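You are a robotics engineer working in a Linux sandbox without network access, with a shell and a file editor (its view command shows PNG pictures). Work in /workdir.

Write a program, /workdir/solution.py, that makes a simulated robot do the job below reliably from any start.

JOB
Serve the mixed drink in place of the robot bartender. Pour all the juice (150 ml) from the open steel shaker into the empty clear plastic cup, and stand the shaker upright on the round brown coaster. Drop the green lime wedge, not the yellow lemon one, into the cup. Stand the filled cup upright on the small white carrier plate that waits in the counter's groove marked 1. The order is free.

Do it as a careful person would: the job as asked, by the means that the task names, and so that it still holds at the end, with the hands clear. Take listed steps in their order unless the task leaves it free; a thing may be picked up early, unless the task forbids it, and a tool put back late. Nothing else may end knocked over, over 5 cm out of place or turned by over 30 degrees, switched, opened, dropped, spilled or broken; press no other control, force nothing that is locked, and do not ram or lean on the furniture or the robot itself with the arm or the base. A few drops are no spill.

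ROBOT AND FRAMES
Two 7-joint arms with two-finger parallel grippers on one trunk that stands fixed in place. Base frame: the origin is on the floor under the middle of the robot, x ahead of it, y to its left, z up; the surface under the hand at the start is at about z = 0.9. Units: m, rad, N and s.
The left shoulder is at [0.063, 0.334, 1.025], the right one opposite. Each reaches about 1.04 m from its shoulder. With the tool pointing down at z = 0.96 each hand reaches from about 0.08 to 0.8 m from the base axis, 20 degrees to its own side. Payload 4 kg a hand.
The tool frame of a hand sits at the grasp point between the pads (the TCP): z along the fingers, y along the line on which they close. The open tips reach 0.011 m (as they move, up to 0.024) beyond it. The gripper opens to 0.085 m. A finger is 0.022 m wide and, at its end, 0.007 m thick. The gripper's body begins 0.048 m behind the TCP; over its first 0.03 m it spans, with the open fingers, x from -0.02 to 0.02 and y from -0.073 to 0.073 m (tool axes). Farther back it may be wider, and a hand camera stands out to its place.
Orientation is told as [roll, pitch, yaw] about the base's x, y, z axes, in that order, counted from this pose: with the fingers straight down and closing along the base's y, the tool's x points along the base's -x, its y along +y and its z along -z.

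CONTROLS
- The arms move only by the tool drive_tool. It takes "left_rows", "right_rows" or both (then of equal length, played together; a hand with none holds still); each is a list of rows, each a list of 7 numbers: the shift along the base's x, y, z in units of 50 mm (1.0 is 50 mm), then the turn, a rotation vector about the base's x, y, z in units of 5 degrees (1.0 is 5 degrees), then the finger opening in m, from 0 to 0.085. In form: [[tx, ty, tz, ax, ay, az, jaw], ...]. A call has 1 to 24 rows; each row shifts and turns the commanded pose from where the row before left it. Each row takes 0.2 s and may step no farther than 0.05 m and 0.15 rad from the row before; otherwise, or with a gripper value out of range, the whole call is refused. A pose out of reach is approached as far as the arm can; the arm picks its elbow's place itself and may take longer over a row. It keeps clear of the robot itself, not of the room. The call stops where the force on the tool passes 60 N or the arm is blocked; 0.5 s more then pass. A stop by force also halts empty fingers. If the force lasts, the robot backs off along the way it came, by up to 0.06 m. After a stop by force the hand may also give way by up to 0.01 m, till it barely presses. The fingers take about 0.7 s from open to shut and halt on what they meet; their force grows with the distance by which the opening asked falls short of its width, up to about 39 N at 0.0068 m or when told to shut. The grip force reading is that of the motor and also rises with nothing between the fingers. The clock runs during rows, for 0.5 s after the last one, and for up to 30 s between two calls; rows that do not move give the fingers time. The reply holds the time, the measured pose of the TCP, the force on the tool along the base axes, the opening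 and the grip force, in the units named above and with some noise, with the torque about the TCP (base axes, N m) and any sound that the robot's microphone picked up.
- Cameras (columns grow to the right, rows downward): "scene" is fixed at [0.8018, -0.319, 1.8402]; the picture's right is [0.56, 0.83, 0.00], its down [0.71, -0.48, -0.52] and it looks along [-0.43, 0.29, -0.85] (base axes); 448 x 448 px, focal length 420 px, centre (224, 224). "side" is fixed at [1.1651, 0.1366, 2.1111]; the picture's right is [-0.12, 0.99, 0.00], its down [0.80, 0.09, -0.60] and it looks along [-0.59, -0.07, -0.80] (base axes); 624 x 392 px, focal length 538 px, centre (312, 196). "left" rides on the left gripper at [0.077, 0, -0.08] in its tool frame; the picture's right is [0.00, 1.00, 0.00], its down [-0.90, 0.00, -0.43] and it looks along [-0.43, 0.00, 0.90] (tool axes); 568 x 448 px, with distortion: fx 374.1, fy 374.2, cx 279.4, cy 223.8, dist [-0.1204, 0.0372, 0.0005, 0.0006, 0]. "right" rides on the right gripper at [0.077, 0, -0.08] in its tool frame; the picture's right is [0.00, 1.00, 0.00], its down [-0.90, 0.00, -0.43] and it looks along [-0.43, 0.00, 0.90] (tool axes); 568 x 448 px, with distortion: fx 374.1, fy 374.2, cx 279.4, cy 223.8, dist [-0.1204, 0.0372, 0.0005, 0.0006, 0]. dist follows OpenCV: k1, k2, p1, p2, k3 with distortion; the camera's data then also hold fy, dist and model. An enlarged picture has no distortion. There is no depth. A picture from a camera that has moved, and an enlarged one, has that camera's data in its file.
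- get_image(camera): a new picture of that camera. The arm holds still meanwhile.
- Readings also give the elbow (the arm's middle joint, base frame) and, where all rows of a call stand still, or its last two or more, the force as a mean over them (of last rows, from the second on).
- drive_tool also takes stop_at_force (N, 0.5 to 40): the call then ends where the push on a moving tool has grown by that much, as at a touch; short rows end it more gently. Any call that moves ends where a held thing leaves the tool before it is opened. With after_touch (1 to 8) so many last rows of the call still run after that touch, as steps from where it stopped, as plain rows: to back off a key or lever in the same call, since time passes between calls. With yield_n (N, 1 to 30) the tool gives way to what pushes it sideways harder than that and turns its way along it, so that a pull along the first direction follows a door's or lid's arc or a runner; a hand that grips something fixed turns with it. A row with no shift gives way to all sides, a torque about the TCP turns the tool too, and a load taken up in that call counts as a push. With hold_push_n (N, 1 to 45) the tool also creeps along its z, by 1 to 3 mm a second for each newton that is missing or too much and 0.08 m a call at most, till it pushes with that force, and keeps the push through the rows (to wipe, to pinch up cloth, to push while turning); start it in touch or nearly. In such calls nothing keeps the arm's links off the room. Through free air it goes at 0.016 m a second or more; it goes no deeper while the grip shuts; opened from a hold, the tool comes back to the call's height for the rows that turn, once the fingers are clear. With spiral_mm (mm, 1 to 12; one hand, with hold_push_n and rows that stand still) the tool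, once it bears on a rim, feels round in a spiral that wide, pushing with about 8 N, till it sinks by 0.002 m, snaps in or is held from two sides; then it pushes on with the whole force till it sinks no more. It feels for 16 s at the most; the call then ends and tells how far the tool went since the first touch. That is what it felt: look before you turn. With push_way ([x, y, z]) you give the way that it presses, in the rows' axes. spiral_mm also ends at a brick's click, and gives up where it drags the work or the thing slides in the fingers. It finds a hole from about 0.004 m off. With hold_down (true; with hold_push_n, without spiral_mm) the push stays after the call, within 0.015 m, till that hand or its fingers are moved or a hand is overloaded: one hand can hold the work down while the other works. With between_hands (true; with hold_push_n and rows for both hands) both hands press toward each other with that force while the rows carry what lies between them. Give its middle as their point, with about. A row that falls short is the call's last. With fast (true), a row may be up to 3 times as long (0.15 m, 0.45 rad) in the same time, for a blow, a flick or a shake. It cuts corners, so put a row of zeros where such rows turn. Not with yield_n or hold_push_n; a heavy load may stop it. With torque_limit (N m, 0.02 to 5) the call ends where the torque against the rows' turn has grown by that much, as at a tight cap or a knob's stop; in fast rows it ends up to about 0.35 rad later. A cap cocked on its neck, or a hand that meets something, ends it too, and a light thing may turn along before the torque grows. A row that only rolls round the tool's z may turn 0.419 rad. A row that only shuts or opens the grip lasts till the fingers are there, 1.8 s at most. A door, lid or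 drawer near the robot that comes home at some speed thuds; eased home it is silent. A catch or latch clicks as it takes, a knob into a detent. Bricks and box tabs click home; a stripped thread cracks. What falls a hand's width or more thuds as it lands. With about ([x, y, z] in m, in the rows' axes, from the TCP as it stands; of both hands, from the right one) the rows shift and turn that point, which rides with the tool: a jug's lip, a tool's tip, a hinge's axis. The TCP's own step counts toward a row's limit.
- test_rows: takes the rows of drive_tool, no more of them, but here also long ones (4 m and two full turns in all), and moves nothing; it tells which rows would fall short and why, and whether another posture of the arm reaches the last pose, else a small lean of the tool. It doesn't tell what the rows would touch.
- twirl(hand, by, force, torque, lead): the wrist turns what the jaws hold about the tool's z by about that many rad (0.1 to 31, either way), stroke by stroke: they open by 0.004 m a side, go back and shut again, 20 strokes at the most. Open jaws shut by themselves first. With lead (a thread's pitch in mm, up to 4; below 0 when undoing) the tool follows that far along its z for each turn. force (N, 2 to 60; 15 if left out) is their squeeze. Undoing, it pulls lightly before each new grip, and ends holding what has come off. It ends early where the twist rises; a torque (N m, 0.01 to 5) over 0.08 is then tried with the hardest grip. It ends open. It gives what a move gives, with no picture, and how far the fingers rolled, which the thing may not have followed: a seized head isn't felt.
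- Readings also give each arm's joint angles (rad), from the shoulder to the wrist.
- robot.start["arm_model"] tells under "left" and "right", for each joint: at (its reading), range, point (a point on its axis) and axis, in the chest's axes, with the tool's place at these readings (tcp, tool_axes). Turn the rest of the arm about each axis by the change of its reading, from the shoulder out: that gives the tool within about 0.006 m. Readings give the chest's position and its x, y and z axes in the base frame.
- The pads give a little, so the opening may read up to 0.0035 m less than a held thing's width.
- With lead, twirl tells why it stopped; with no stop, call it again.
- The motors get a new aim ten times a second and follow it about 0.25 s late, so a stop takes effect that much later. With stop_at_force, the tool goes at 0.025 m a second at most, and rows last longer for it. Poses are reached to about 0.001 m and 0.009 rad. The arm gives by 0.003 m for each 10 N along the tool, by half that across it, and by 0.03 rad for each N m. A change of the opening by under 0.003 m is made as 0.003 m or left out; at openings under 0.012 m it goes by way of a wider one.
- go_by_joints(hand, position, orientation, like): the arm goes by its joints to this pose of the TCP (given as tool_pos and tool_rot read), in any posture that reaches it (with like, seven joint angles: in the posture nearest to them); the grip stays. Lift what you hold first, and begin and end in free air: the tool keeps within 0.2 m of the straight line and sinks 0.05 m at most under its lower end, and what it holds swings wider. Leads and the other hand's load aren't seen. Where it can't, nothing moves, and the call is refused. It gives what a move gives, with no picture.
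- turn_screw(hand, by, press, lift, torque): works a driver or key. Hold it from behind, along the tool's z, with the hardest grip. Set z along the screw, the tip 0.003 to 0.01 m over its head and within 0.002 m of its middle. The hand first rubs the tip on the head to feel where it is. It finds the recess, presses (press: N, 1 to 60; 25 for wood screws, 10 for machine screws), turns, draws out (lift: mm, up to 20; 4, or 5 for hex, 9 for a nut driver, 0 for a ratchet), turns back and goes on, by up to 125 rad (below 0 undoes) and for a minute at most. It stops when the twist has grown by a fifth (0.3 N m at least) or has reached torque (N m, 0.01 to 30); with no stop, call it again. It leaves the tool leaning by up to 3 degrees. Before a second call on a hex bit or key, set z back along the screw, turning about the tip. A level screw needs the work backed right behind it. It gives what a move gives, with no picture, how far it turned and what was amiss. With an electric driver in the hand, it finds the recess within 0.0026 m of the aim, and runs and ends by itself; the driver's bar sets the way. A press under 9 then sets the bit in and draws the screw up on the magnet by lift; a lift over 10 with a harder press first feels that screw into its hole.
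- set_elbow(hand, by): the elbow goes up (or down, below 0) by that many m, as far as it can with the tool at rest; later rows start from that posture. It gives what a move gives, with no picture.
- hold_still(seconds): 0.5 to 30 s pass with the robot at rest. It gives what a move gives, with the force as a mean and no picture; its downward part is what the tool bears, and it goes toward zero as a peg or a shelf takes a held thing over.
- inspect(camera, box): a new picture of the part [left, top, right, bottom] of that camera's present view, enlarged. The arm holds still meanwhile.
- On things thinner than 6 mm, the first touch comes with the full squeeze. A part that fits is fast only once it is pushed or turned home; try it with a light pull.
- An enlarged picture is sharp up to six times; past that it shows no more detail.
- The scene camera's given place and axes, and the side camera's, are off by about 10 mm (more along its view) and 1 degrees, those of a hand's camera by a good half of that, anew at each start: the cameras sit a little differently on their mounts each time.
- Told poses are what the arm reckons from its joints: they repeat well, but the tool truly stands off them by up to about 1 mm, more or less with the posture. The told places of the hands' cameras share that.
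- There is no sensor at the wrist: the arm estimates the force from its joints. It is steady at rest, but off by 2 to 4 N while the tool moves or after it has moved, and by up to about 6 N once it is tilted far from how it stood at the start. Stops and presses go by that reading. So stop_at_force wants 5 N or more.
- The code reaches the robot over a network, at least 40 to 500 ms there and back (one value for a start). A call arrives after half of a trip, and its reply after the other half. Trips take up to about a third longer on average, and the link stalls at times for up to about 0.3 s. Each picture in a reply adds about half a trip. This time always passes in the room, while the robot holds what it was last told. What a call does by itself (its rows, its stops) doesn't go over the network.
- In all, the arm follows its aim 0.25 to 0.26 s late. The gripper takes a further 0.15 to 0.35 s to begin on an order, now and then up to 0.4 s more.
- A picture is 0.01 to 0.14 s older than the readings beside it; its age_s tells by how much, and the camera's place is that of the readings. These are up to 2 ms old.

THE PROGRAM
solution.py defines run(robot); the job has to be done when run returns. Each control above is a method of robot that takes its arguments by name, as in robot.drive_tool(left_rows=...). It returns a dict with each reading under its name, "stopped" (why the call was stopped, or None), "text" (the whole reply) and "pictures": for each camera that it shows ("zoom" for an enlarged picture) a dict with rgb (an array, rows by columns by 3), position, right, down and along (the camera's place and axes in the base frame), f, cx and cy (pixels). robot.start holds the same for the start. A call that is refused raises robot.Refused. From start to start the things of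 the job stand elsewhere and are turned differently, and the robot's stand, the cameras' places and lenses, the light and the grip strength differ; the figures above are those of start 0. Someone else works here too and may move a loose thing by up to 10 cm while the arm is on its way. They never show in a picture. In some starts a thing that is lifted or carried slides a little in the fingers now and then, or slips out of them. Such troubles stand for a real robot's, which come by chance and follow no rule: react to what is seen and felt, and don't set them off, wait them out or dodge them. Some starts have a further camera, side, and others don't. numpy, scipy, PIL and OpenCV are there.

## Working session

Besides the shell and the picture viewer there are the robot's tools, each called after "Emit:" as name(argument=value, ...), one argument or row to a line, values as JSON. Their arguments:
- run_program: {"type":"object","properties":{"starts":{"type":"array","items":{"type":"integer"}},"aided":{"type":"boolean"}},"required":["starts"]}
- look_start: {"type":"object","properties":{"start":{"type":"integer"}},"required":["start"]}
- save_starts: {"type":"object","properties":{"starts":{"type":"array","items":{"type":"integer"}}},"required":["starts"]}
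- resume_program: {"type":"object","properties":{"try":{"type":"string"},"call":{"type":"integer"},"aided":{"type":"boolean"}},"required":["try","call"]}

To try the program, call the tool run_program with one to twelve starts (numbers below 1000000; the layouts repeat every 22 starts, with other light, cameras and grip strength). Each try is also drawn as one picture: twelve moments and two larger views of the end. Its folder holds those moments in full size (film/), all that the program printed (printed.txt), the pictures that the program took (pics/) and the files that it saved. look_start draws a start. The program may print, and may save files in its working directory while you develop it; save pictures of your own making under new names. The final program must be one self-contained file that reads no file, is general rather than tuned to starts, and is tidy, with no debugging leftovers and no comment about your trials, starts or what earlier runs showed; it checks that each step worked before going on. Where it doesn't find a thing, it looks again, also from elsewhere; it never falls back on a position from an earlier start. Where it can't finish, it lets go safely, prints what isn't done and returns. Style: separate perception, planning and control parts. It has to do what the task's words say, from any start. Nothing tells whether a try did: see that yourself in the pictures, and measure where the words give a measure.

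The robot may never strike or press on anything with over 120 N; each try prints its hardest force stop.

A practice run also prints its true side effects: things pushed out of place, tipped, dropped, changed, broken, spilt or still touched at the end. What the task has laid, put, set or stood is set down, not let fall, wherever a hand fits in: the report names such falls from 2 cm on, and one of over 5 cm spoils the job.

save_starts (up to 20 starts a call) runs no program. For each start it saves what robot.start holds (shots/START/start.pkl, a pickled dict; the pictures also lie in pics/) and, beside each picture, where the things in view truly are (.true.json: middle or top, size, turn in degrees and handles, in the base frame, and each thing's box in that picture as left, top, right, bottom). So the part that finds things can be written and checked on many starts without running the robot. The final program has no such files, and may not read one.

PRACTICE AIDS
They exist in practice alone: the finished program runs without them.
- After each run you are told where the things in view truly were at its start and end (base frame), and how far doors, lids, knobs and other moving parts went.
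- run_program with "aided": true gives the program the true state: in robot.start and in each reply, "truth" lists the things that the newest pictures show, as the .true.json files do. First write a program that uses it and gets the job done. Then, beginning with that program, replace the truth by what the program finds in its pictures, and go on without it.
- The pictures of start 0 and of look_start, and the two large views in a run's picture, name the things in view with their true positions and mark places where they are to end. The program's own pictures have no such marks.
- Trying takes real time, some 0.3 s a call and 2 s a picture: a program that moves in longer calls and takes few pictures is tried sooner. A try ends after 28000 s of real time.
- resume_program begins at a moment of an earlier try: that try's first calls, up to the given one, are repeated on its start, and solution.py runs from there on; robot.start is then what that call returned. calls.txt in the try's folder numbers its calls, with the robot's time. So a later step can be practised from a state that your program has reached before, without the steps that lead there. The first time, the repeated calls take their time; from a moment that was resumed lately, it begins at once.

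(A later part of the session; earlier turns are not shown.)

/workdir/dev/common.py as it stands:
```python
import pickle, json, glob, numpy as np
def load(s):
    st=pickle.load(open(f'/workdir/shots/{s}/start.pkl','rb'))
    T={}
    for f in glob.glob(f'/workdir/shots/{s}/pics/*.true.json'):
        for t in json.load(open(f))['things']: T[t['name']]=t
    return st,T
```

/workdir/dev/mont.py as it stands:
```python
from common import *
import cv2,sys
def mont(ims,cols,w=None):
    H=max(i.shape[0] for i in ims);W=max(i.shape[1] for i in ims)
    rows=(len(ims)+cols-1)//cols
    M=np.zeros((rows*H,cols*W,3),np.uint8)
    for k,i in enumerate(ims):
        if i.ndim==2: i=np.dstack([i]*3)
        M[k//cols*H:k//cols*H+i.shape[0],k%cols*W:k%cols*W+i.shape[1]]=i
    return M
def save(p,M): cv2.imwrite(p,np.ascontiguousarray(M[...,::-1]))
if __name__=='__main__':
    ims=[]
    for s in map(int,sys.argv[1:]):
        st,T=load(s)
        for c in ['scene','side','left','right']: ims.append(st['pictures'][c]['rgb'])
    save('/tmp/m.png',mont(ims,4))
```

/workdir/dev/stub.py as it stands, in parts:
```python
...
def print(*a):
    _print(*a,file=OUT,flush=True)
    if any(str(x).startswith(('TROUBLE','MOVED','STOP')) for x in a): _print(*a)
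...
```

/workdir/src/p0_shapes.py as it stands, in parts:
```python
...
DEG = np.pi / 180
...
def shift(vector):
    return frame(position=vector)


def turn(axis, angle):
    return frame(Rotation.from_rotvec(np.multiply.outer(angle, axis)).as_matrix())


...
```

Emit:
run_program(
  starts=[4,11,12,13,14,15,16,17,18,19,20,21],
  aided=true,
)

```text
start 4: the program ran to its end; ended at 264 s after 127 calls; force stops 0; side effects: none; picture: runs/013_start4/film.png
truly, at the start (base frame, m): left steel shaker middle [0.496, 0.07, 0.982], turned 158.0 degrees; clear plastic cup middle [0.415, -0.077, 0.947], turned -157.0 degrees; coaster middle [0.592, 0.389, 0.903], turned -161.0 degrees; lime wedge middle [0.62, 0.14, 0.91], turned 120.0 degrees; first lane plate top [0.411, -0.319, 0.886], turned -90.0 degrees; left steel shaker lid middle [0.474, 0.018, 1.115], turned to 95.0 degrees (shut 0.0, open 105.0); left steel shaker clip middle [0.478, 0.147, 1.039], turned to 50.0 degrees (shut 0.0, open 50.0); first lane carrier middle [0.429, -0.322, 0.885], slid to 0.9 (shut 0.0, open 0.9)
truly, at the end (base frame, m): left steel shaker middle [0.599, 0.406, 0.988], turned 177.0 degrees; clear plastic cup middle [0.413, -0.32, 0.933], turned -159.0 degrees; coaster middle [0.592, 0.388, 0.903], turned -161.0 degrees; first lane plate top [0.411, -0.32, 0.886], turned -90.0 degrees; left steel shaker clip middle [0.557, 0.474, 1.045], turned to 50.0 degrees (shut 0.0, open 50.0); left steel shaker lid middle [0.596, 0.352, 1.121], turned to 93.3 degrees (shut 0.0, open 105.0)
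truly, parts that move: left steel shaker lid turns from 0 (shut) to 105 (open) degrees: 95 at the start, 93.3 to 95 on the way, 93.3 at the end; left steel shaker clip turns from 0 (shut) to 50 (open) degrees: 50 at the start, 50 to 50 on the way, 50 at the end; first lane carrier slides from 0 (shut) to 900 (open) mm: 900 at the start, 899.8 to 900 on the way, 899.8 at the end
25 STOP stopped in row 6 (left hand): the held thing left the tool; the commanded pose is now the measured one
TROUBLE the left arm was stopped: stopped in row 6 (left hand): the held thing left the tool; the commanded pose is now the measured one

start 11: the program ran to its end; ended at 230 s after 102 calls; force stops 0; side effects: none; picture: runs/013_start11/film.png
truly, at the start (base frame, m): left steel shaker middle [0.4, 0.354, 0.982], turned 104.0 degrees; clear plastic cup middle [0.486, -0.025, 0.947], turned -126.0 degrees; coaster middle [0.559, 0.5, 0.903], turned 95.0 degrees; lime wedge middle [0.636, 0.115, 0.91], turned 91.0 degrees; first lane plate top [0.511, -0.32, 0.886], turned -90.0 degrees; left steel shaker lid middle [0.345, 0.34, 1.115], turned to 95.0 degrees (shut 0.0, open 105.0); left steel shaker clip middle [0.452, 0.414, 1.039], turned to 50.0 degrees (shut 0.0, open 50.0); first lane carrier middle [0.529, -0.322, 0.885], slid to 0.9 (shut 0.0, open 0.9); lemon wedge middle [0.65, 0.221, 0.912], turned -90.0 degrees
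truly, at the end (base frame, m): left steel shaker middle [0.556, 0.498, 0.988], turned 131.0 degrees; clear plastic cup middle [0.512, -0.32, 0.933], turned -167.0 degrees; coaster middle [0.559, 0.5, 0.903], turned 95.0 degrees; lime wedge middle [0.503, -0.312, 0.907], turned 39.0 degrees; first lane plate top [0.512, -0.32, 0.886], turned -90.0 degrees; left steel shaker lid middle [0.513, 0.461, 1.121], turned to 94.9 degrees (shut 0.0, open 105.0); left steel shaker clip middle [0.575, 0.575, 1.045], turned to 50.0 degrees (shut 0.0, open 50.0)
truly, parts that move: left steel shaker lid turns from 0 (shut) to 105 (open) degrees: 95 at the start, 94.8 to 95.1 on the way, 94.9 at the end; left steel shaker clip turns from 0 (shut) to 50 (open) degrees: 50 at the start, 50 to 50 on the way, 50 at the end; first lane carrier slides from 0 (shut) to 900 (open) mm: 900 at the start, 898.8 to 900 on the way, 898.8 at the end

start 12: the program ran to its end; ended at 222 s after 103 calls; force stops 0; side effects: none; picture: runs/013_start12/film.png
truly, at the start (base frame, m): left steel shaker middle [0.331, 0.142, 0.982], turned -147.0 degrees; clear plastic cup middle [0.244, -0.075, 0.947], turned 13.0 degrees; coaster middle [0.444, 0.35, 0.903], turned -39.0 degrees; lime wedge middle [0.506, -0.084, 0.91], turned -125.0 degrees; first lane plate top [0.411, -0.319, 0.886], turned -90.0 degrees; left steel shaker lid middle [0.361, 0.095, 1.115], turned to 95.0 degrees (shut 0.0, open 105.0); left steel shaker clip middle [0.257, 0.172, 1.039], turned to 50.0 degrees (shut 0.0, open 50.0); first lane carrier middle [0.429, -0.322, 0.885], slid to 0.9 (shut 0.0, open 0.9); lemon wedge middle [0.593, 0.1, 0.912], turned -90.0 degrees
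truly, at the end (base frame, m): left steel shaker middle [0.455, 0.355, 0.988], turned 104.0 degrees; clear plastic cup middle [0.412, -0.317, 0.933], turned -6.0 degrees; coaster middle [0.444, 0.35, 0.903], turned -39.0 degrees; lime wedge middle [0.417, -0.328, 0.907], turned -160.0 degrees; first lane plate top [0.412, -0.319, 0.886], turned -90.0 degrees; left steel shaker lid middle [0.401, 0.341, 1.121], turned to 94.3 degrees (shut 0.0, open 105.0); left steel shaker clip middle [0.507, 0.416, 1.045], turned to 50.0 degrees (shut 0.0, open 50.0)
truly, parts that move: left steel shaker lid turns from 0 (shut) to 105 (open) degrees: 95 at the start, 94.3 to 95.1 on the way, 94.3 at the end; left steel shaker clip turns from 0 (shut) to 50 (open) degrees: 50 at the start, 50 to 50 on the way, 50 at the end; first lane carrier slides from 0 (shut) to 900 (open) mm: 900 at the start, 899.4 to 900 on the way, 899.4 at the end

start 13: the program ran to its end; ended at 194 s after 103 calls; force stops 0; side effects: none; picture: runs/013_start13/film.png
truly, at the start (base frame, m): left steel shaker middle [0.303, 0.093, 0.982], turned 9.0 degrees; clear plastic cup middle [0.32, -0.052, 0.947], turned 103.0 degrees; coaster middle [0.513, 0.442, 0.903], turned -3.0 degrees; lime wedge middle [0.467, -0.083, 0.91], turned 90.0 degrees; first lane plate top [0.461, -0.32, 0.886], turned -90.0 degrees; left steel shaker lid middle [0.295, 0.149, 1.115], turned to 95.0 degrees (shut 0.0, open 105.0); left steel shaker clip middle [0.359, 0.036, 1.039], turned to 50.0 degrees (shut 0.0, open 50.0); lemon wedge middle [0.46, 0.1, 0.912], turned -90.0 degrees; first lane carrier middle [0.479, -0.322, 0.885], slid to 0.9 (shut 0.0, open 0.9)
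truly, at the end (base frame, m): left steel shaker middle [0.514, 0.437, 0.988], turned 127.0 degrees; clear plastic cup middle [0.463, -0.322, 0.933], turned 59.0 degrees; coaster middle [0.512, 0.442, 0.903], turned -3.0 degrees; lime wedge middle [0.475, -0.328, 0.906], turned -120.0 degrees; first lane plate top [0.462, -0.32, 0.886], turned -90.0 degrees; left steel shaker lid middle [0.469, 0.403, 1.121], turned to 94.9 degrees (shut 0.0, open 105.0); left steel shaker clip middle [0.538, 0.513, 1.045], turned to 50.0 degrees (shut 0.0, open 50.0)
truly, parts that move: left steel shaker lid turns from 0 (shut) to 105 (open) degrees: 95 at the start, 94.9 to 95 on the way, 94.9 at the end; left steel shaker clip turns from 0 (shut) to 50 (open) degrees: 50 at the start, 50 to 50 on the way, 50 at the end; first lane carrier slides from 0 (shut) to 900 (open) mm: 900 at the start, 898.9 to 900 on the way, 898.9 at the end

start 14: the program ran to its end; ended at 225 s after 102 calls; force stops 0; side effects: none; picture: runs/013_start14/film.png
truly, at the start (base frame, m): left steel shaker middle [0.469, 0.09, 0.982], turned -124.0 degrees; clear plastic cup middle [0.381, -0.102, 0.947], turned 171.0 degrees; coaster middle [0.684, 0.421, 0.903], turned 24.0 degrees; lime wedge middle [0.525, -0.044, 0.91], turned 143.0 degrees; first lane plate top [0.511, -0.32, 0.886], turned -90.0 degrees; left steel shaker clip middle [0.389, 0.087, 1.039], turned to 50.0 degrees (shut 0.0, open 50.0); left steel shaker lid middle [0.516, 0.059, 1.115], turned to 95.0 degrees (shut 0.0, open 105.0); first lane carrier middle [0.529, -0.322, 0.885], slid to 0.9 (shut 0.0, open 0.9)
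truly, at the end (base frame, m): left steel shaker middle [0.69, 0.398, 0.988], turned 2.0 degrees; clear plastic cup middle [0.51, -0.319, 0.933], turned 133.0 degrees; coaster middle [0.685, 0.422, 0.903], turned 24.0 degrees; lime wedge middle [0.496, -0.319, 0.902], turned 87.0 degrees; first lane plate top [0.517, -0.32, 0.886], turned -90.0 degrees
truly, parts that move: left steel shaker clip turns from 0 (shut) to 50 (open) degrees: 50 at the start, 50 to 50 on the way, 50 at the end; left steel shaker lid turns from 0 (shut) to 105 (open) degrees: 95 at the start, 93.6 to 95.9 on the way, 93.6 at the end; first lane carrier slides from 0 (shut) to 900 (open) mm: 900 at the start, 893.7 to 900 on the way, 893.7 at the end

start 15: the program ran to its end; ended at 198 s after 102 calls; force stops 0; side effects: none; picture: runs/013_start15/film.png
truly, at the start (base frame, m): left steel shaker middle [0.317, 0.07, 0.982], turned -101.0 degrees; clear plastic cup middle [0.619, 0.089, 0.947], turned -109.0 degrees; coaster middle [0.635, 0.282, 0.903], turned -138.0 degrees; lime wedge middle [0.593, -0.095, 0.91], turned 90.0 degrees; first lane plate top [0.511, -0.32, 0.886], turned -90.0 degrees; left steel shaker lid middle [0.372, 0.059, 1.115], turned to 95.0 degrees (shut 0.0, open 105.0); left steel shaker clip middle [0.244, 0.037, 1.039], turned to 50.0 degrees (shut 0.0, open 50.0); first lane carrier middle [0.529, -0.322, 0.885], slid to 0.9 (shut 0.0, open 0.9)
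truly, at the end (base frame, m): left steel shaker middle [0.648, 0.277, 0.988], turned 93.0 degrees; clear plastic cup middle [0.511, -0.321, 0.933], turned -149.0 degrees; coaster middle [0.635, 0.281, 0.903], turned -137.0 degrees; lime wedge middle [0.498, -0.324, 0.907], turned 108.0 degrees; first lane plate top [0.513, -0.32, 0.886], turned -90.0 degrees
truly, parts that move: left steel shaker lid turns from 0 (shut) to 105 (open) degrees: 95 at the start, 94.4 to 95.4 on the way, 94.4 at the end; left steel shaker clip turns from 0 (shut) to 50 (open) degrees: 50 at the start, 50 to 50 on the way, 50 at the end; first lane carrier slides from 0 (shut) to 900 (open) mm: 900 at the start, 898.2 to 900 on the way, 898.4 at the end

start 16: the program ran to its end; ended at 224 s after 102 calls; force stops 0; side effects: none; picture: runs/013_start16/film.png
truly, at the start (base frame, m): left steel shaker middle [0.322, 0.162, 0.982], turned 45.0 degrees; clear plastic cup middle [0.354, -0.101, 0.947], turned -13.0 degrees; coaster middle [0.524, 0.267, 0.903], turned -117.0 degrees; lime wedge middle [0.6, 0.137, 0.91], turned 129.0 degrees; first lane plate top [0.411, -0.319, 0.886], turned -90.0 degrees; left steel shaker lid middle [0.282, 0.202, 1.115], turned to 95.0 degrees (shut 0.0, open 105.0); left steel shaker clip middle [0.401, 0.149, 1.039], turned to 50.0 degrees (shut 0.0, open 50.0); first lane carrier middle [0.429, -0.322, 0.885], slid to 0.9 (shut 0.0, open 0.9)
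truly, at the end (base frame, m): left steel shaker middle [0.527, 0.243, 0.988], turned 25.0 degrees; clear plastic cup middle [0.41, -0.321, 0.933], turned -34.0 degrees; coaster middle [0.524, 0.267, 0.903], turned -117.0 degrees; lime wedge middle [0.412, -0.315, 0.897], turned -8.0 degrees; first lane plate top [0.411, -0.32, 0.886], turned -90.0 degrees; left steel shaker lid middle [0.504, 0.292, 1.121], turned to 93.8 degrees (shut 0.0, open 105.0)
truly, parts that move: left steel shaker lid turns from 0 (shut) to 105 (open) degrees: 95 at the start, 93.8 to 95.2 on the way, 93.8 at the end; left steel shaker clip turns from 0 (shut) to 50 (open) degrees: 50 at the start, 50 to 50 on the way, 50 at the end; first lane carrier slides from 0 (shut) to 900 (open) mm: 900 at the start, 899.6 to 900 on the way, 899.6 at the end

start 17: the program ran to its end; ended at 161 s after 85 calls; force stops 0; side effects: none; picture: runs/013_start17/film.png
truly, at the start (base frame, m): left steel shaker middle [0.247, 0.158, 0.982], turned 12.0 degrees; clear plastic cup middle [0.251, -0.081, 0.947], turned 10.0 degrees; coaster middle [0.603, 0.308, 0.903], turned 79.0 degrees; lime wedge middle [0.621, 0.006, 0.91], turned -154.0 degrees; first lane plate top [0.411, -0.319, 0.886], turned -90.0 degrees; left steel shaker lid middle [0.235, 0.214, 1.115], turned to 95.0 degrees (shut 0.0, open 105.0); left steel shaker clip middle [0.306, 0.105, 1.039], turned to 50.0 degrees (shut 0.0, open 50.0); lemon wedge middle [0.497, 0.1, 0.912], turned -90.0 degrees; first lane carrier middle [0.429, -0.322, 0.885], slid to 0.9 (shut 0.0, open 0.9)
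truly, at the end (base frame, m): left steel shaker middle [0.247, 0.158, 0.982], turned 12.0 degrees; clear plastic cup middle [0.251, -0.081, 0.947], turned 10.0 degrees; coaster middle [0.603, 0.308, 0.903], turned 79.0 degrees; lime wedge middle [0.516, 0.071, 0.907], turned -79.0 degrees; first lane plate top [0.411, -0.319, 0.886], turned -90.0 degrees; left steel shaker lid middle [0.235, 0.214, 1.115], turned to 95.0 degrees (shut 0.0, open 105.0); left steel shaker clip middle [0.306, 0.105, 1.039], turned to 50.0 degrees (shut 0.0, open 50.0)
truly, parts that move: left steel shaker lid turns from 0 (shut) to 105 (open) degrees: 95 at the start, 95 to 95 on the way, 95 at the end; left steel shaker clip turns from 0 (shut) to 50 (open) degrees: 50 at the start, 50 to 50 on the way, 50 at the end; first lane carrier slides from 0 (shut) to 900 (open) mm: 900 at the start, 900 to 900 on the way, 900 at the end
23 MOVED lemon [0.497, 0.1, 0.912] [0.494, 0.104, 0.912] -90.0 -99.0
23 STOP stopped in row 9 (right hand): the held thing left the tool; the commanded pose is now the measured one
TROUBLE the right arm was stopped: stopped in row 9 (right hand): the held thing left the tool; the commanded pose is now the measured one
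TROUBLE the left arm has no clear way to the lime
TROUBLE the left arm has no clear way to the lime
TROUBLE the left arm has no clear way to the lime
TROUBLE the left arm was stopped: it fell short

start 18: the program ran to its end; ended at 292 s after 155 calls; force stops 0; side effects: none; picture: runs/013_start18/film.png
truly, at the start (base frame, m): left steel shaker middle [0.48, 0.234, 0.982], turned -71.0 degrees; clear plastic cup middle [0.577, -0.094, 0.947], turned -105.0 degrees; coaster middle [0.283, 0.445, 0.903], turned 142.0 degrees; lime wedge middle [0.498, 0.062, 0.91], turned 122.0 degrees; first lane plate top [0.461, -0.32, 0.886], turned -90.0 degrees; left steel shaker clip middle [0.434, 0.169, 1.039], turned to 50.0 degrees (shut 0.0, open 50.0); left steel shaker lid middle [0.534, 0.252, 1.115], turned to 95.0 degrees (shut 0.0, open 105.0); first lane carrier middle [0.479, -0.322, 0.885], slid to 0.9 (shut 0.0, open 0.9); lemon wedge middle [0.6, 0.22, 0.912], turned -90.0 degrees
truly, at the end (base frame, m): left steel shaker middle [0.299, 0.431, 0.988], turned 56.0 degrees; clear plastic cup middle [0.459, -0.319, 0.933], turned -96.0 degrees; coaster middle [0.28, 0.444, 0.903], turned 143.0 degrees; lime wedge middle [0.467, -0.31, 0.907], turned -45.0 degrees; first lane plate top [0.461, -0.32, 0.886], turned -90.0 degrees; left steel shaker lid middle [0.254, 0.462, 1.121], turned to 93.7 degrees (shut 0.0, open 105.0); left steel shaker clip middle [0.379, 0.432, 1.045], turned to 50.0 degrees (shut 0.0, open 50.0)
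truly, parts that move: left steel shaker clip turns from 0 (shut) to 50 (open) degrees: 50 at the start, 50 to 50 on the way, 50 at the end; left steel shaker lid turns from 0 (shut) to 105 (open) degrees: 95 at the start, 93.7 to 95.1 on the way, 93.7 at the end; first lane carrier slides from 0 (shut) to 900 (open) mm: 900 at the start, 899.6 to 900 on the way, 899.6 at the end
16 MOVED cup [0.577, -0.094, 0.947] [0.61, -0.056, 0.947] -105.0 -105.0
24 MOVED cup [0.61, -0.056, 0.947] [0.604, -0.054, 0.947] -105.0 -99.0
24 STOP stopped in row 9 (right hand): the held thing left the tool; the commanded pose is now the measured one
TROUBLE the right arm was stopped: stopped in row 9 (right hand): the held thing left the tool; the commanded pose is now the measured one
TROUBLE the left arm has no clear way to the lime
TROUBLE the left arm has no clear way to the lime
TROUBLE the left arm has no clear way to the lime

start 19: the program ran to its end; ended at 192 s after 102 calls; force stops 0; side effects: none; picture: runs/013_start19/film.png
truly, at the start (base frame, m): left steel shaker middle [0.427, 0.018, 0.982], turned 163.0 degrees; clear plastic cup middle [0.476, 0.173, 0.947], turned -120.0 degrees; coaster middle [0.701, 0.319, 0.903], turned -74.0 degrees; lime wedge middle [0.644, 0.015, 0.91], turned -59.0 degrees; first lane plate top [0.511, -0.27, 0.886], turned -90.0 degrees; left steel shaker lid middle [0.411, -0.036, 1.115], turned to 95.0 degrees (shut 0.0, open 105.0); left steel shaker clip middle [0.402, 0.093, 1.039], turned to 50.0 degrees (shut 0.0, open 50.0); first lane carrier middle [0.529, -0.272, 0.885], slid to 0.9 (shut 0.0, open 0.9)
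truly, at the end (base frame, m): left steel shaker middle [0.7, 0.317, 0.988], turned 152.0 degrees; clear plastic cup middle [0.511, -0.271, 0.933], turned 159.0 degrees; coaster middle [0.701, 0.318, 0.903], turned -74.0 degrees; lime wedge middle [0.524, -0.272, 0.907], turned -100.0 degrees; first lane plate top [0.512, -0.27, 0.886], turned -90.0 degrees
truly, parts that move: left steel shaker lid turns from 0 (shut) to 105 (open) degrees: 95 at the start, 94.8 to 95 on the way, 94.9 at the end; left steel shaker clip turns from 0 (shut) to 50 (open) degrees: 50 at the start, 50 to 50 on the way, 50 at the end; first lane carrier slides from 0 (shut) to 900 (open) mm: 900 at the start, 899.2 to 900 on the way, 899.2 at the end

start 20: the program ran to its end; ended at 238 s after 101 calls; force stops 0; side effects: none; picture: runs/013_start20/film.png
truly, at the start (base frame, m): left steel shaker middle [0.45, 0.236, 0.982], turned 99.0 degrees; clear plastic cup middle [0.513, 0.072, 0.947], turned 105.0 degrees; coaster middle [0.35, 0.434, 0.903], turned -94.0 degrees; lime wedge middle [0.617, 0.12, 0.91], turned -158.0 degrees; first lane plate top [0.461, -0.319, 0.886], turned -90.0 degrees; left steel shaker lid middle [0.395, 0.227, 1.115], turned to 95.0 degrees (shut 0.0, open 105.0); left steel shaker clip middle [0.507, 0.292, 1.039], turned to 50.0 degrees (shut 0.0, open 50.0); lemon wedge middle [0.6, 0.256, 0.912], turned -90.0 degrees; first lane carrier middle [0.479, -0.322, 0.885], slid to 0.9 (shut 0.0, open 0.9)
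truly, at the end (base frame, m): left steel shaker middle [0.353, 0.434, 0.988], turned 130.0 degrees; clear plastic cup middle [0.464, -0.319, 0.933], turned 65.0 degrees; coaster middle [0.35, 0.434, 0.903], turned -94.0 degrees; lime wedge middle [0.462, -0.331, 0.907], turned 168.0 degrees; first lane plate top [0.462, -0.32, 0.886], turned -90.0 degrees; left steel shaker clip middle [0.373, 0.511, 1.045], turned to 50.0 degrees (shut 0.0, open 50.0); left steel shaker lid middle [0.309, 0.399, 1.121], turned to 94.6 degrees (shut 0.0, open 105.0)
truly, parts that move: left steel shaker lid turns from 0 (shut) to 105 (open) degrees: 95 at the start, 94.6 to 95 on the way, 94.6 at the end; left steel shaker clip turns from 0 (shut) to 50 (open) degrees: 50 at the start, 49.9 to 50 on the way, 50 at the end; first lane carrier slides from 0 (shut) to 900 (open) mm: 900 at the start, 898.6 to 900 on the way, 898.8 at the end

start 21: the program ran to its end; ended at 202 s after 104 calls; force stops 0; side effects: none; picture: runs/013_start21/film.png
truly, at the start (base frame, m): left steel shaker middle [0.242, 0.017, 0.982], turned -2.0 degrees; clear plastic cup middle [0.238, -0.144, 0.947], turned -102.0 degrees; coaster middle [0.596, 0.315, 0.903], turned -164.0 degrees; lime wedge middle [0.389, 0.03, 0.91], turned -112.0 degrees; first lane plate top [0.411, -0.369, 0.886], turned -90.0 degrees; left steel shaker clip middle [0.286, -0.05, 1.039], turned to 50.0 degrees (shut 0.0, open 50.0); left steel shaker lid middle [0.244, 0.073, 1.115], turned to 95.0 degrees (shut 0.0, open 105.0); lemon wedge middle [0.497, 0.05, 0.912], turned -90.0 degrees; first lane carrier middle [0.429, -0.372, 0.885], slid to 0.9 (shut 0.0, open 0.9)
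truly, at the end (base frame, m): left steel shaker middle [0.602, 0.306, 0.988], turned 53.0 degrees; clear plastic cup middle [0.411, -0.368, 0.933], turned -124.0 degrees; coaster middle [0.596, 0.314, 0.903], turned -163.0 degrees; lime wedge middle [0.411, -0.355, 0.906], turned 2.0 degrees; first lane plate top [0.411, -0.37, 0.886], turned -90.0 degrees; left steel shaker lid middle [0.557, 0.34, 1.121], turned to 95.0 degrees (shut 0.0, open 105.0)
truly, parts that move: left steel shaker clip turns from 0 (shut) to 50 (open) degrees: 50 at the start, 50 to 50 on the way, 50 at the end; left steel shaker lid turns from 0 (shut) to 105 (open) degrees: 95 at the start, 94.9 to 95.1 on the way, 95 at the end; first lane carrier slides from 0 (shut) to 900 (open) mm: 900 at the start, 899.7 to 900 on the way, 899.7 at the end
```

```bash
cd /workdir/runs; for s in 4 12 14 15 16 17 18 21; do echo == $s; grep -v "held lime\|grasp\|TROUBLE" 013_start$s/out.txt | cut -c1-90 | tr -s ' ' | paste -sd'|' ; done; grep -h "held shaker" 01[23]_start*/out.txt | awk '{print $(NF-1)}' | sort -n | uniq -c | head -3
```

```text
== 4
25 STOP stopped in row 6 (left hand): the held thing left the tool; the commanded pose is |25 heard thud|66 held shaker [ 1. -3. 0.] 0 0 0.0048 17.8 2.0 |68 held shaker [ 1. -3. 0.] 1 0 0.0048 17.9 -7.0 |70 held shaker [ 4. -1. 1.] 53 55 0.0048 18.5 -5.3 |76 held shaker [ 6. -1. 0.] 65 68 0.0048 17.6 -5.5 |81 held shaker [ 6. -1. 1.] 89 92 0.0048 18.1 -4.8 |83 held shaker [ 6. -1. 0.] 103 106 0.0048 18.0 -5.0 |91 held shaker [10. -1. 6.] 9 0 0.0048 17.5 -4.3 |93 held shaker [10. -1. 11.] 9 0 0.0048 18.1 -2.7 |put shaker [ 1.141 -0.18 15.8 ]|112 held cup [ 1. 0. -1.] 1 0 0.0065 19.7 -0.7 |114 held cup [ 1. 1. -0.] 1 0 0.0065 20.0 -2.2 |116 held cup [0.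 3. 2.] 2 0 0.0065 19.9 -2.8 |118 held cup [1. 3. 2.] 2 0 0.0065 20.1 -1.3 |put cup [ 0.3 -1.2 1.7]|real 777 cpu 9
== 12
41 held shaker [ 1. 1. -0.] 0 0 0.0048 38.0 1.4 |43 held shaker [ 0. 2. -0.] 1 0 0.0048 37.7 -6.0 |46 held shaker [6. 1. 2.] 53 55 0.0048 37.8 -5.1 |52 held shaker [5. 1. 2.] 65 68 0.0048 37.6 -6.2 |57 held shaker [6. 1. 2.] 90 92 0.0048 37.5 -4.1 |59 held shaker [7. 1. 1.] 104 106 0.0048 37.3 -4.4 |67 held shaker [7. 1. 0.] 7 0 0.0048 37.9 -4.8 |69 held shaker [ 7. 1. -0.] 7 0 0.0048 37.2 -4.0 |put shaker [ 1.699 -1.258 4.5 ]|88 held cup [ 1. 1. -3.] 2 0 0.006 38.5 0.0 |90 held cup [-1. 1. -2.] 2 0 0.006 39.3 -1.6 |92 held cup [-0. 1. -2.] 2 0 0.006 39.1 -1.3 |94 held cup [ 1. 0. -2.] 2 0 0.006 38.7 -0.2 |put cup [-0.575 0.009 -1.2 ]|real 714 cpu 8
== 14
41 held shaker [1. 2. 0.] 0 0 0.0049 19.8 0.8 |43 held shaker [0. 2. 1.] 1 0 0.0049 19.9 -6.8 |45 held shaker [ 2. 1. -0.] 54 55 0.0049 19.8 -6.0 |51 held shaker [1. 1. 0.] 67 68 0.0049 19.9 -7.6 |56 held shaker [1. 1. 0.] 91 92 0.0049 19.6 -6.4 |58 held shaker [ 2. 1. -0.] 105 106 0.0049 19.9 -6.5 |66 held shaker [13. 1. 17.] 10 0 0.0049 19.7 -4.5 |68 held shaker [13. 1. 16.] 10 0 0.0049 20.1 -3.5 |put shaker [ 0.041 -0.52 23.1 ]|87 held cup [-2. -1. -2.] 0 0 0.0065 21.6 1.2 |89 held cup [-1. -1. -1.] 0 0 0.0065 21.3 -1.9 |91 held cup [ 2. -1. 4.] 4 0 0.0065 21.0 -2.6 |93 held cup [ 1. -1. 3.] 4 0 0.0065 21.7 -1.9 |put cup [-0.191 0.425 3.4 ]|real 718 cpu 7
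== 15
41 held shaker [ 1. -2. -1.] 0 0 0.005 27.6 -0.4 |43 held shaker [ 1. -2. -0.] 0 0 0.005 28.1 -6.1 |46 held shaker [ 7. -0. 5.] 52 55 0.0043 27.8 -5.7 |52 held shaker [ 7. -0. 4.] 65 68 0.0043 27.4 -3.6 |57 held shaker [ 7. -1. 4.] 89 92 0.0043 27.4 -3.6 |59 held shaker [ 9. -0. 4.] 102 106 0.005 27.6 -1.6 |66 held shaker [ 9. -0. 3.] 8 1 0.005 27.5 -3.4 |68 held shaker [ 9. -2. 4.] 8 0 0.005 27.9 -2.9 |put shaker [ 0.594 -0.902 12.8 ]|87 held cup [-0. 0. -1.] 1 0 0.0063 29.3 1.9 |89 held cup [ 0. 0. -1.] 1 0 0.0063 28.9 -0.2 |91 held cup [-0. -0. -0.] 1 0 0.0063 29.2 -1.2 |93 held cup [-1. -1. -1.] 1 0 0.0063 29.5 -0.1 |put cup [ 0.409 -1.975 -0.7 ]|real 744 cpu 7
== 16
40 held shaker [ 1. -1. 1.] 0 0 0.0048 33.9 0.5 |42 held shaker [ 0. -2. 1.] 1 0 0.0048 33.6 -6.0 |45 held shaker [ 3. -1. 2.] 54 55 0.0043 33.8 -7.0 |51 held shaker [ 4. -1. 3.] 67 68 0.0043 33.9 -6.4 |56 held shaker [11. -1. 6.] 87 92 0.0048 33.7 -3.4 |58 held shaker [11. -1. 6.] 100 106 0.0048 33.9 -4.2 |66 held shaker [13. -1. 14.] 11 0 0.0048 33.8 -3.8 |68 held shaker [13. -1. 13.] 11 0 0.0048 33.5 -5.2 |put shaker [ 1.568 0.022 19.6 ]|87 held cup [-0. 0. -1.] 1 0 0.0065 35.9 0.0 |89 held cup [ 0. -0. -0.] 1 0 0.0055 34.5 -3.7 |91 held cup [-0. -1. -1.] 1 0 0.0055 33.9 -3.5 |93 held cup [-1. 0. -0.] 1 0 0.0055 34.5 -2.6 |put cup [ 0.153 -1.462 -0.1 ]|real 755 cpu 7
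== 17
23 MOVED lemon [0.497, 0.1, 0.912] [0.494, 0.104, 0.912] -90.0 -99.0|23 STOP stopped in row 9 (right hand): the held thing left the tool; the commanded pose is|23 heard thud|real 283 cpu 12
== 18
16 MOVED cup [0.577, -0.094, 0.947] [0.61, -0.056, 0.947] -105.0 -105.0|24 MOVED cup [0.61, -0.056, 0.947] [0.604, -0.054, 0.947] -105.0 -99.0|24 STOP stopped in row 9 (right hand): the held thing left the tool; the commanded pose is|92 held shaker [ 1. -2. 1.] 0 0 0.0048 23.0 1.6 |94 held shaker [ 1. -2. 2.] 1 0 0.0048 23.1 -5.7 |97 held shaker [ 4. -1. 2.] 53 55 0.0048 23.4 -3.5 |103 held shaker [ 6. -1. 1.] 65 68 0.0048 22.7 -4.2 |108 held shaker [ 9. -1. 2.] 88 92 0.0048 22.7 -3.0 |110 held shaker [ 9. -1. 2.] 102 106 0.0048 23.3 -3.9 |118 held shaker [12. -1. 12.] 10 0 0.0048 22.7 -2.9 |120 held shaker [13. -4. 20.] 10 0 0.0048 22.9 -3.0 |put shaker [ 0.877 1.2 24.8 ]|139 held cup [-1. -0. 0.] 1 1 0.0073 24.6 0.8 |141 held cup [-0. -2. 5.] 2 0 0.0073 24.5 -0.6 |143 held cup [-0. -2. 5.] 2 0 0.0073 24.3 -3.3 |145 held cup [-0. -2. 5.] 2 0 0.0073 25.5 -1.3 |put cup [-1.85 -0.133 4.4 ]|real 897 cpu 14
== 21
41 held shaker [ 1. -2. 0.] 0 0 0.0048 20.6 0.7 |43 held shaker [ 1. -2. 1.] 1 0 0.0048 21.1 -7.0 |46 held shaker [ 5. -0. -0.] 52 55 0.0048 20.1 -6.8 |52 held shaker [ 6. -0. -0.] 65 68 0.0048 21.2 -6.7 |57 held shaker [ 6. -1. -0.] 89 92 0.0048 20.8 -3.1 |59 held shaker [ 7. -1. 0.] 103 106 0.0048 21.3 -3.6 |67 held shaker [ 7. -1. 0.] 7 0 0.0048 20.7 -4.0 |69 held shaker [ 7. -1. 0.] 7 0 0.0048 20.5 -4.7 |put shaker [0.377 0.5 4.9 ]|89 held cup [ 0. 0. -3.] 1 0 0.0057 22.1 1.1 |91 held cup [ 0. 1. -3.] 1 0 0.0057 22.0 -0.3 |93 held cup [-0. 1. -3.] 1 0 0.0057 21.9 -1.4 |95 held cup [ 1. 1. -2.] 1 0 0.0057 21.6 -0.4 |put cup [-0.625 -0.109 -1.9 ]|real 682 cpu 7
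      1 17.5
      1 17.6
      1 17.8
```

View /workdir/runs/013_start18/film.png

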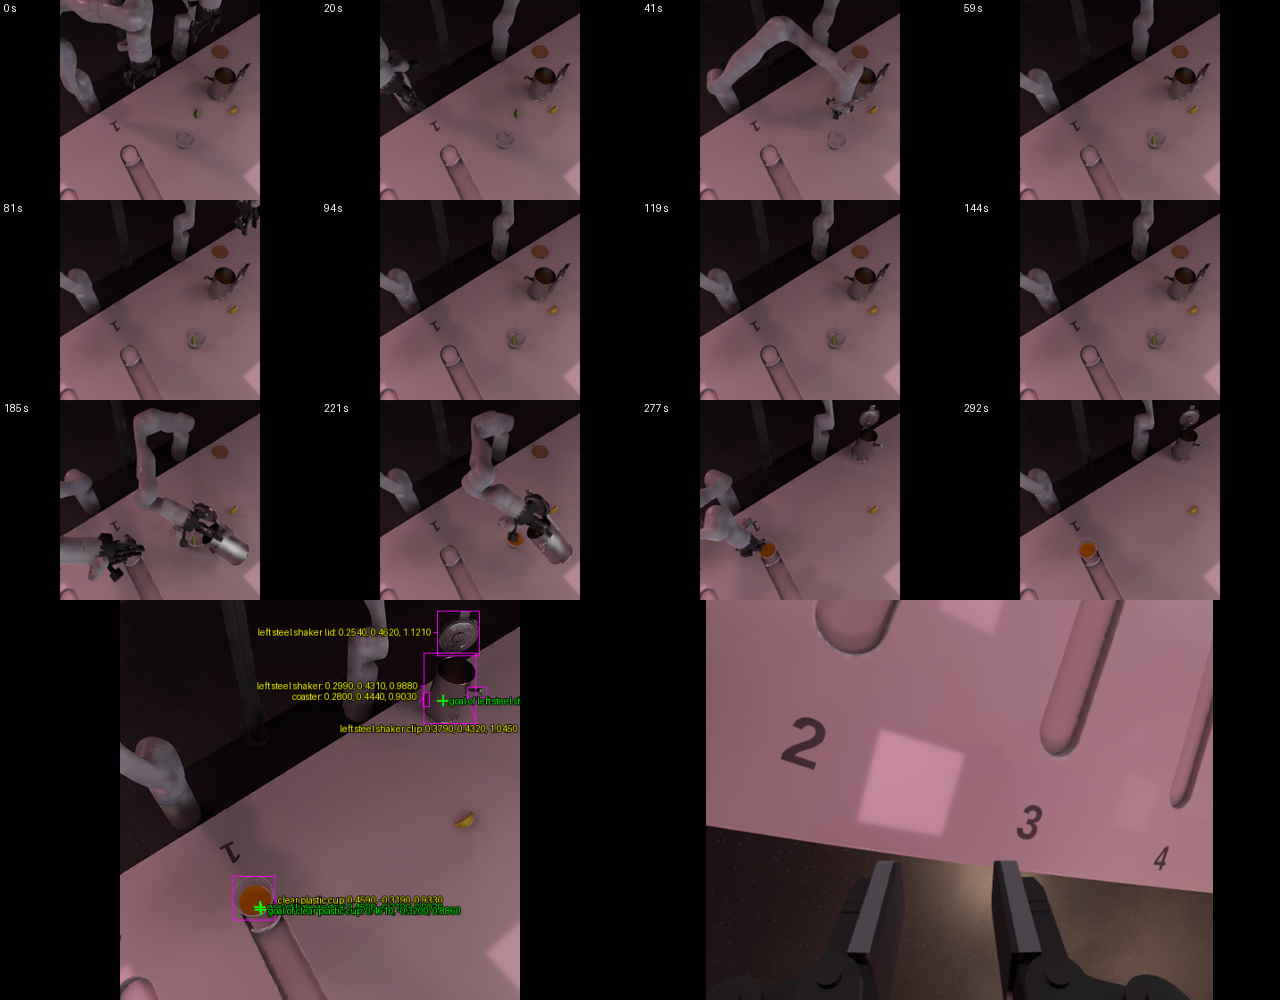

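```bash
cd /workdir/dev; cat > data.py <<'E'
import pickle,glob,numpy as np,cv2,sys,time
np.set_printoptions(precision=3,suppress=True,linewidth=200)
for f in ('p0_shapes','p1_perception','p2_planning'):
    try: exec(compile(open(f'/workdir/src/{f}.py').read(),f,'exec'))
    except FileNotFoundError: pass
from mont import mont,save
NAMES={'shaker':'left steel shaker','cup':'clear plastic cup','coaster':'coaster','lime':'lime wedge','lemon':'lemon wedge','plate':'first lane plate'}
def true_pose(n,T):
    t=T[NAMES[n]]
    if n=='plate': return shift(t['top'])@turn(Z,-0.13)
    P=shift([*t['centre'][:2],t['foot_top_z'][0]])@turn(Z,(0 if n=='cup' else t['yaw']+(90 if n=='shaker' else 0))*DEG)
    return P@shift(-0.006*X) if n=='shaker' else P
RUNS={}
for f in sorted(glob.glob('/workdir/runs/01[123]_start*/log.pkl')): RUNS[int(f.split('start')[1].split('/')[0])]=f
def log(s): return pickle.load(open(RUNS[s],'rb'))
def bright(im,g=0.7): return (255*(im/255.)**g).astype(np.uint8)
E
python3 - <<'E'
from data import *
print(sorted(RUNS))
L=log(16)
for i,e in enumerate(L): print(i,e['n'],e['camera'],e['tag'],end=' | ')
print(); print({k:v for k,v in L[0]['picture'].items() if k!='rgb'})
print(L[0]['truth'][NAMES['cup']]); print(L[0]['truth'][NAMES['shaker']])
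save('/tmp/m.png',mont([bright(e['picture']['rgb']) for e in L[:4]+L[6:14]],3))
E
```

```text
[0, 1, 3, 4, 5, 6, 7, 8, 9, 10, 11, 12, 13, 14, 15, 16, 17, 18, 19, 20, 21]
0 3 left survey | 1 5 left survey | 2 8 right survey | 3 10 right survey | 4 12 scene survey | 5 13 side survey | 6 16 left examine/add_lime | 7 18 left close_in/pick/add_lime | 8 21 left pick/add_lime | 9 23 left pick/add_lime | 10 25 left close_in/add_lime | 11 29 left add_lime | 12 31 left examine/pour | 13 33 left examine/pour | 14 35 left examine/pour | 15 37 left close_in/pick/pour | 16 40 left pick/pour | 17 42 left pick/pour | 18 45 left close_in/pour | 19 47 right pour | 20 49 right pour | 21 51 left pour | 22 56 left pour | 23 58 left pour | 24 60 right pour | 25 62 right pour | 26 66 left close_in/put/pour | 27 68 left put/pour | 28 72 left put/pour | 29 75 left examine/pour | 30 78 right examine/serve | 31 80 right examine/serve | 32 82 right examine/serve | 33 84 right close_in/pick/serve | 34 87 right pick/serve | 35 89 right pick/serve | 36 91 right close_in/put/serve | 37 93 right put/serve | 38 97 right put/serve | 39 100 right examine/serve | 40 102 scene  | 
{'position': array([0.367, 0.167, 1.35 ]), 'right': array([-0.848,  0.488, -0.207]), 'down': array([0.472, 0.873, 0.125]), 'along': array([ 0.242,  0.008, -0.97 ]), 'f': 374.1, 'cx': 279.4, 'cy': 223.8, 'fy': 374.2, 'dist': array([-0.12 ,  0.037,  0.001,  0.001,  0.   ]), 'model': 'radial', 'age_s': 0.047}
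{'name': 'clear plastic cup', 'centre': [0.354, -0.101, 0.947], 'size': [0.092, 0.092, 0.093], 'yaw': -13.0, 'tilt': 0, 'foot_top_z': [0.9, 0.993]}
{'name': 'left steel shaker', 'centre': [0.322, 0.162, 0.982], 'size': [0.105, 0.117, 0.164], 'yaw': 45.0, 'tilt': 0, 'foot_top_z': [0.9, 1.064]}
```

View /tmp/m.png

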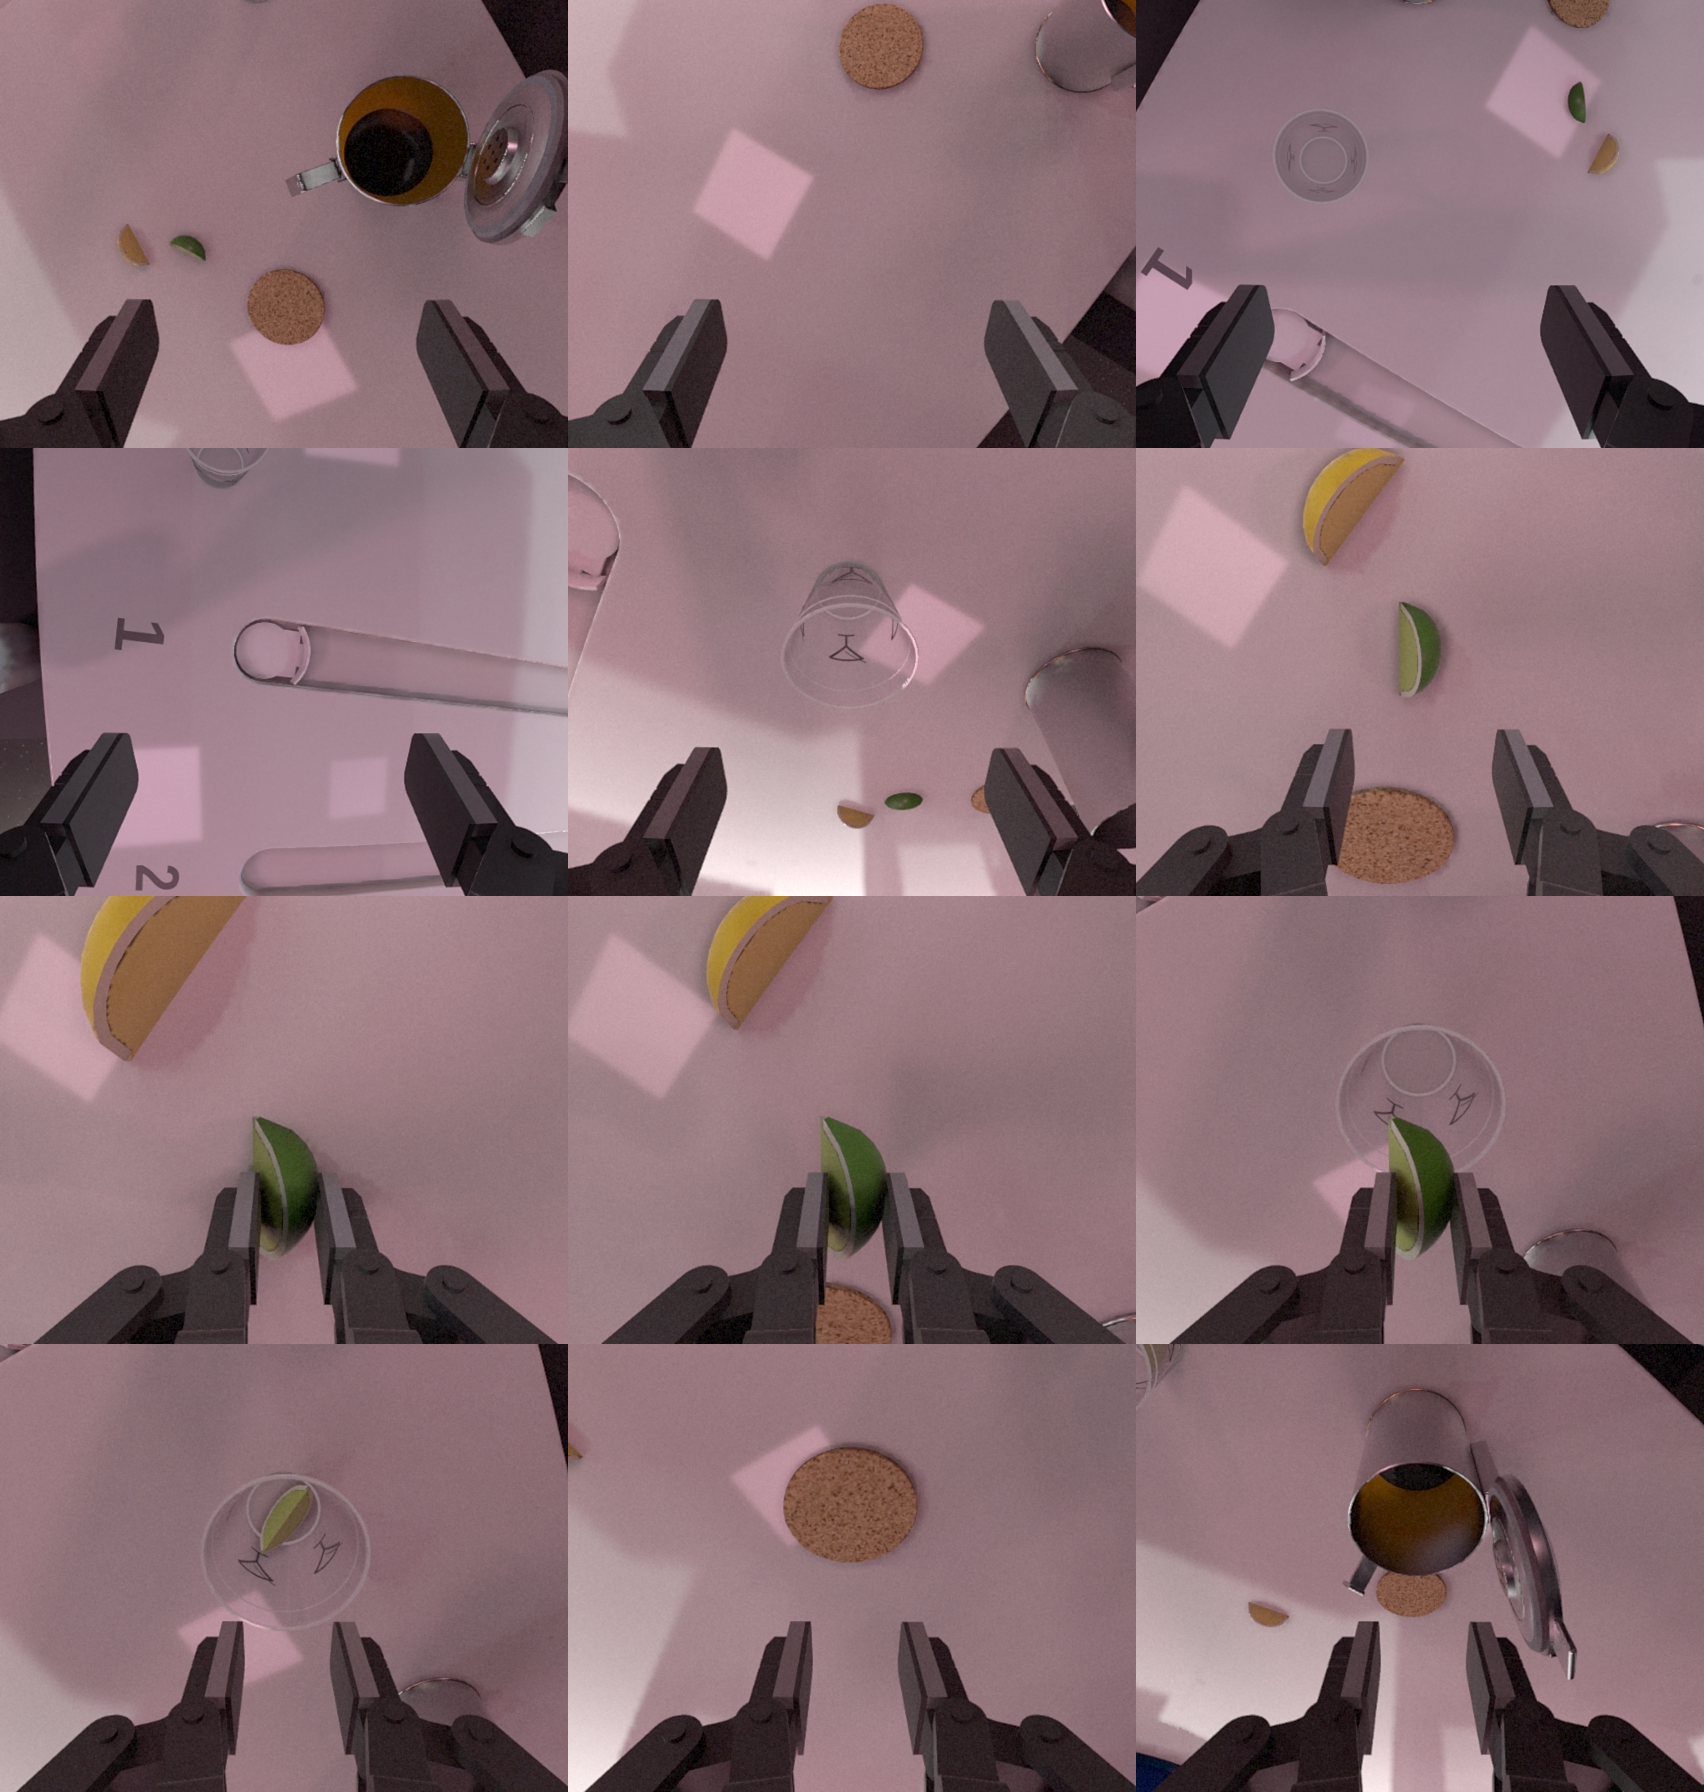

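```bash
cd /workdir/dev; python3 - <<'E'
from data import *
L=log(16)
save('/tmp/m.png',mont([bright(L[i]['picture']['rgb']) for i in (15,17,18,19,22,24,26,28,30,33,36,37)],3))
E
```

```text
(no output)
```

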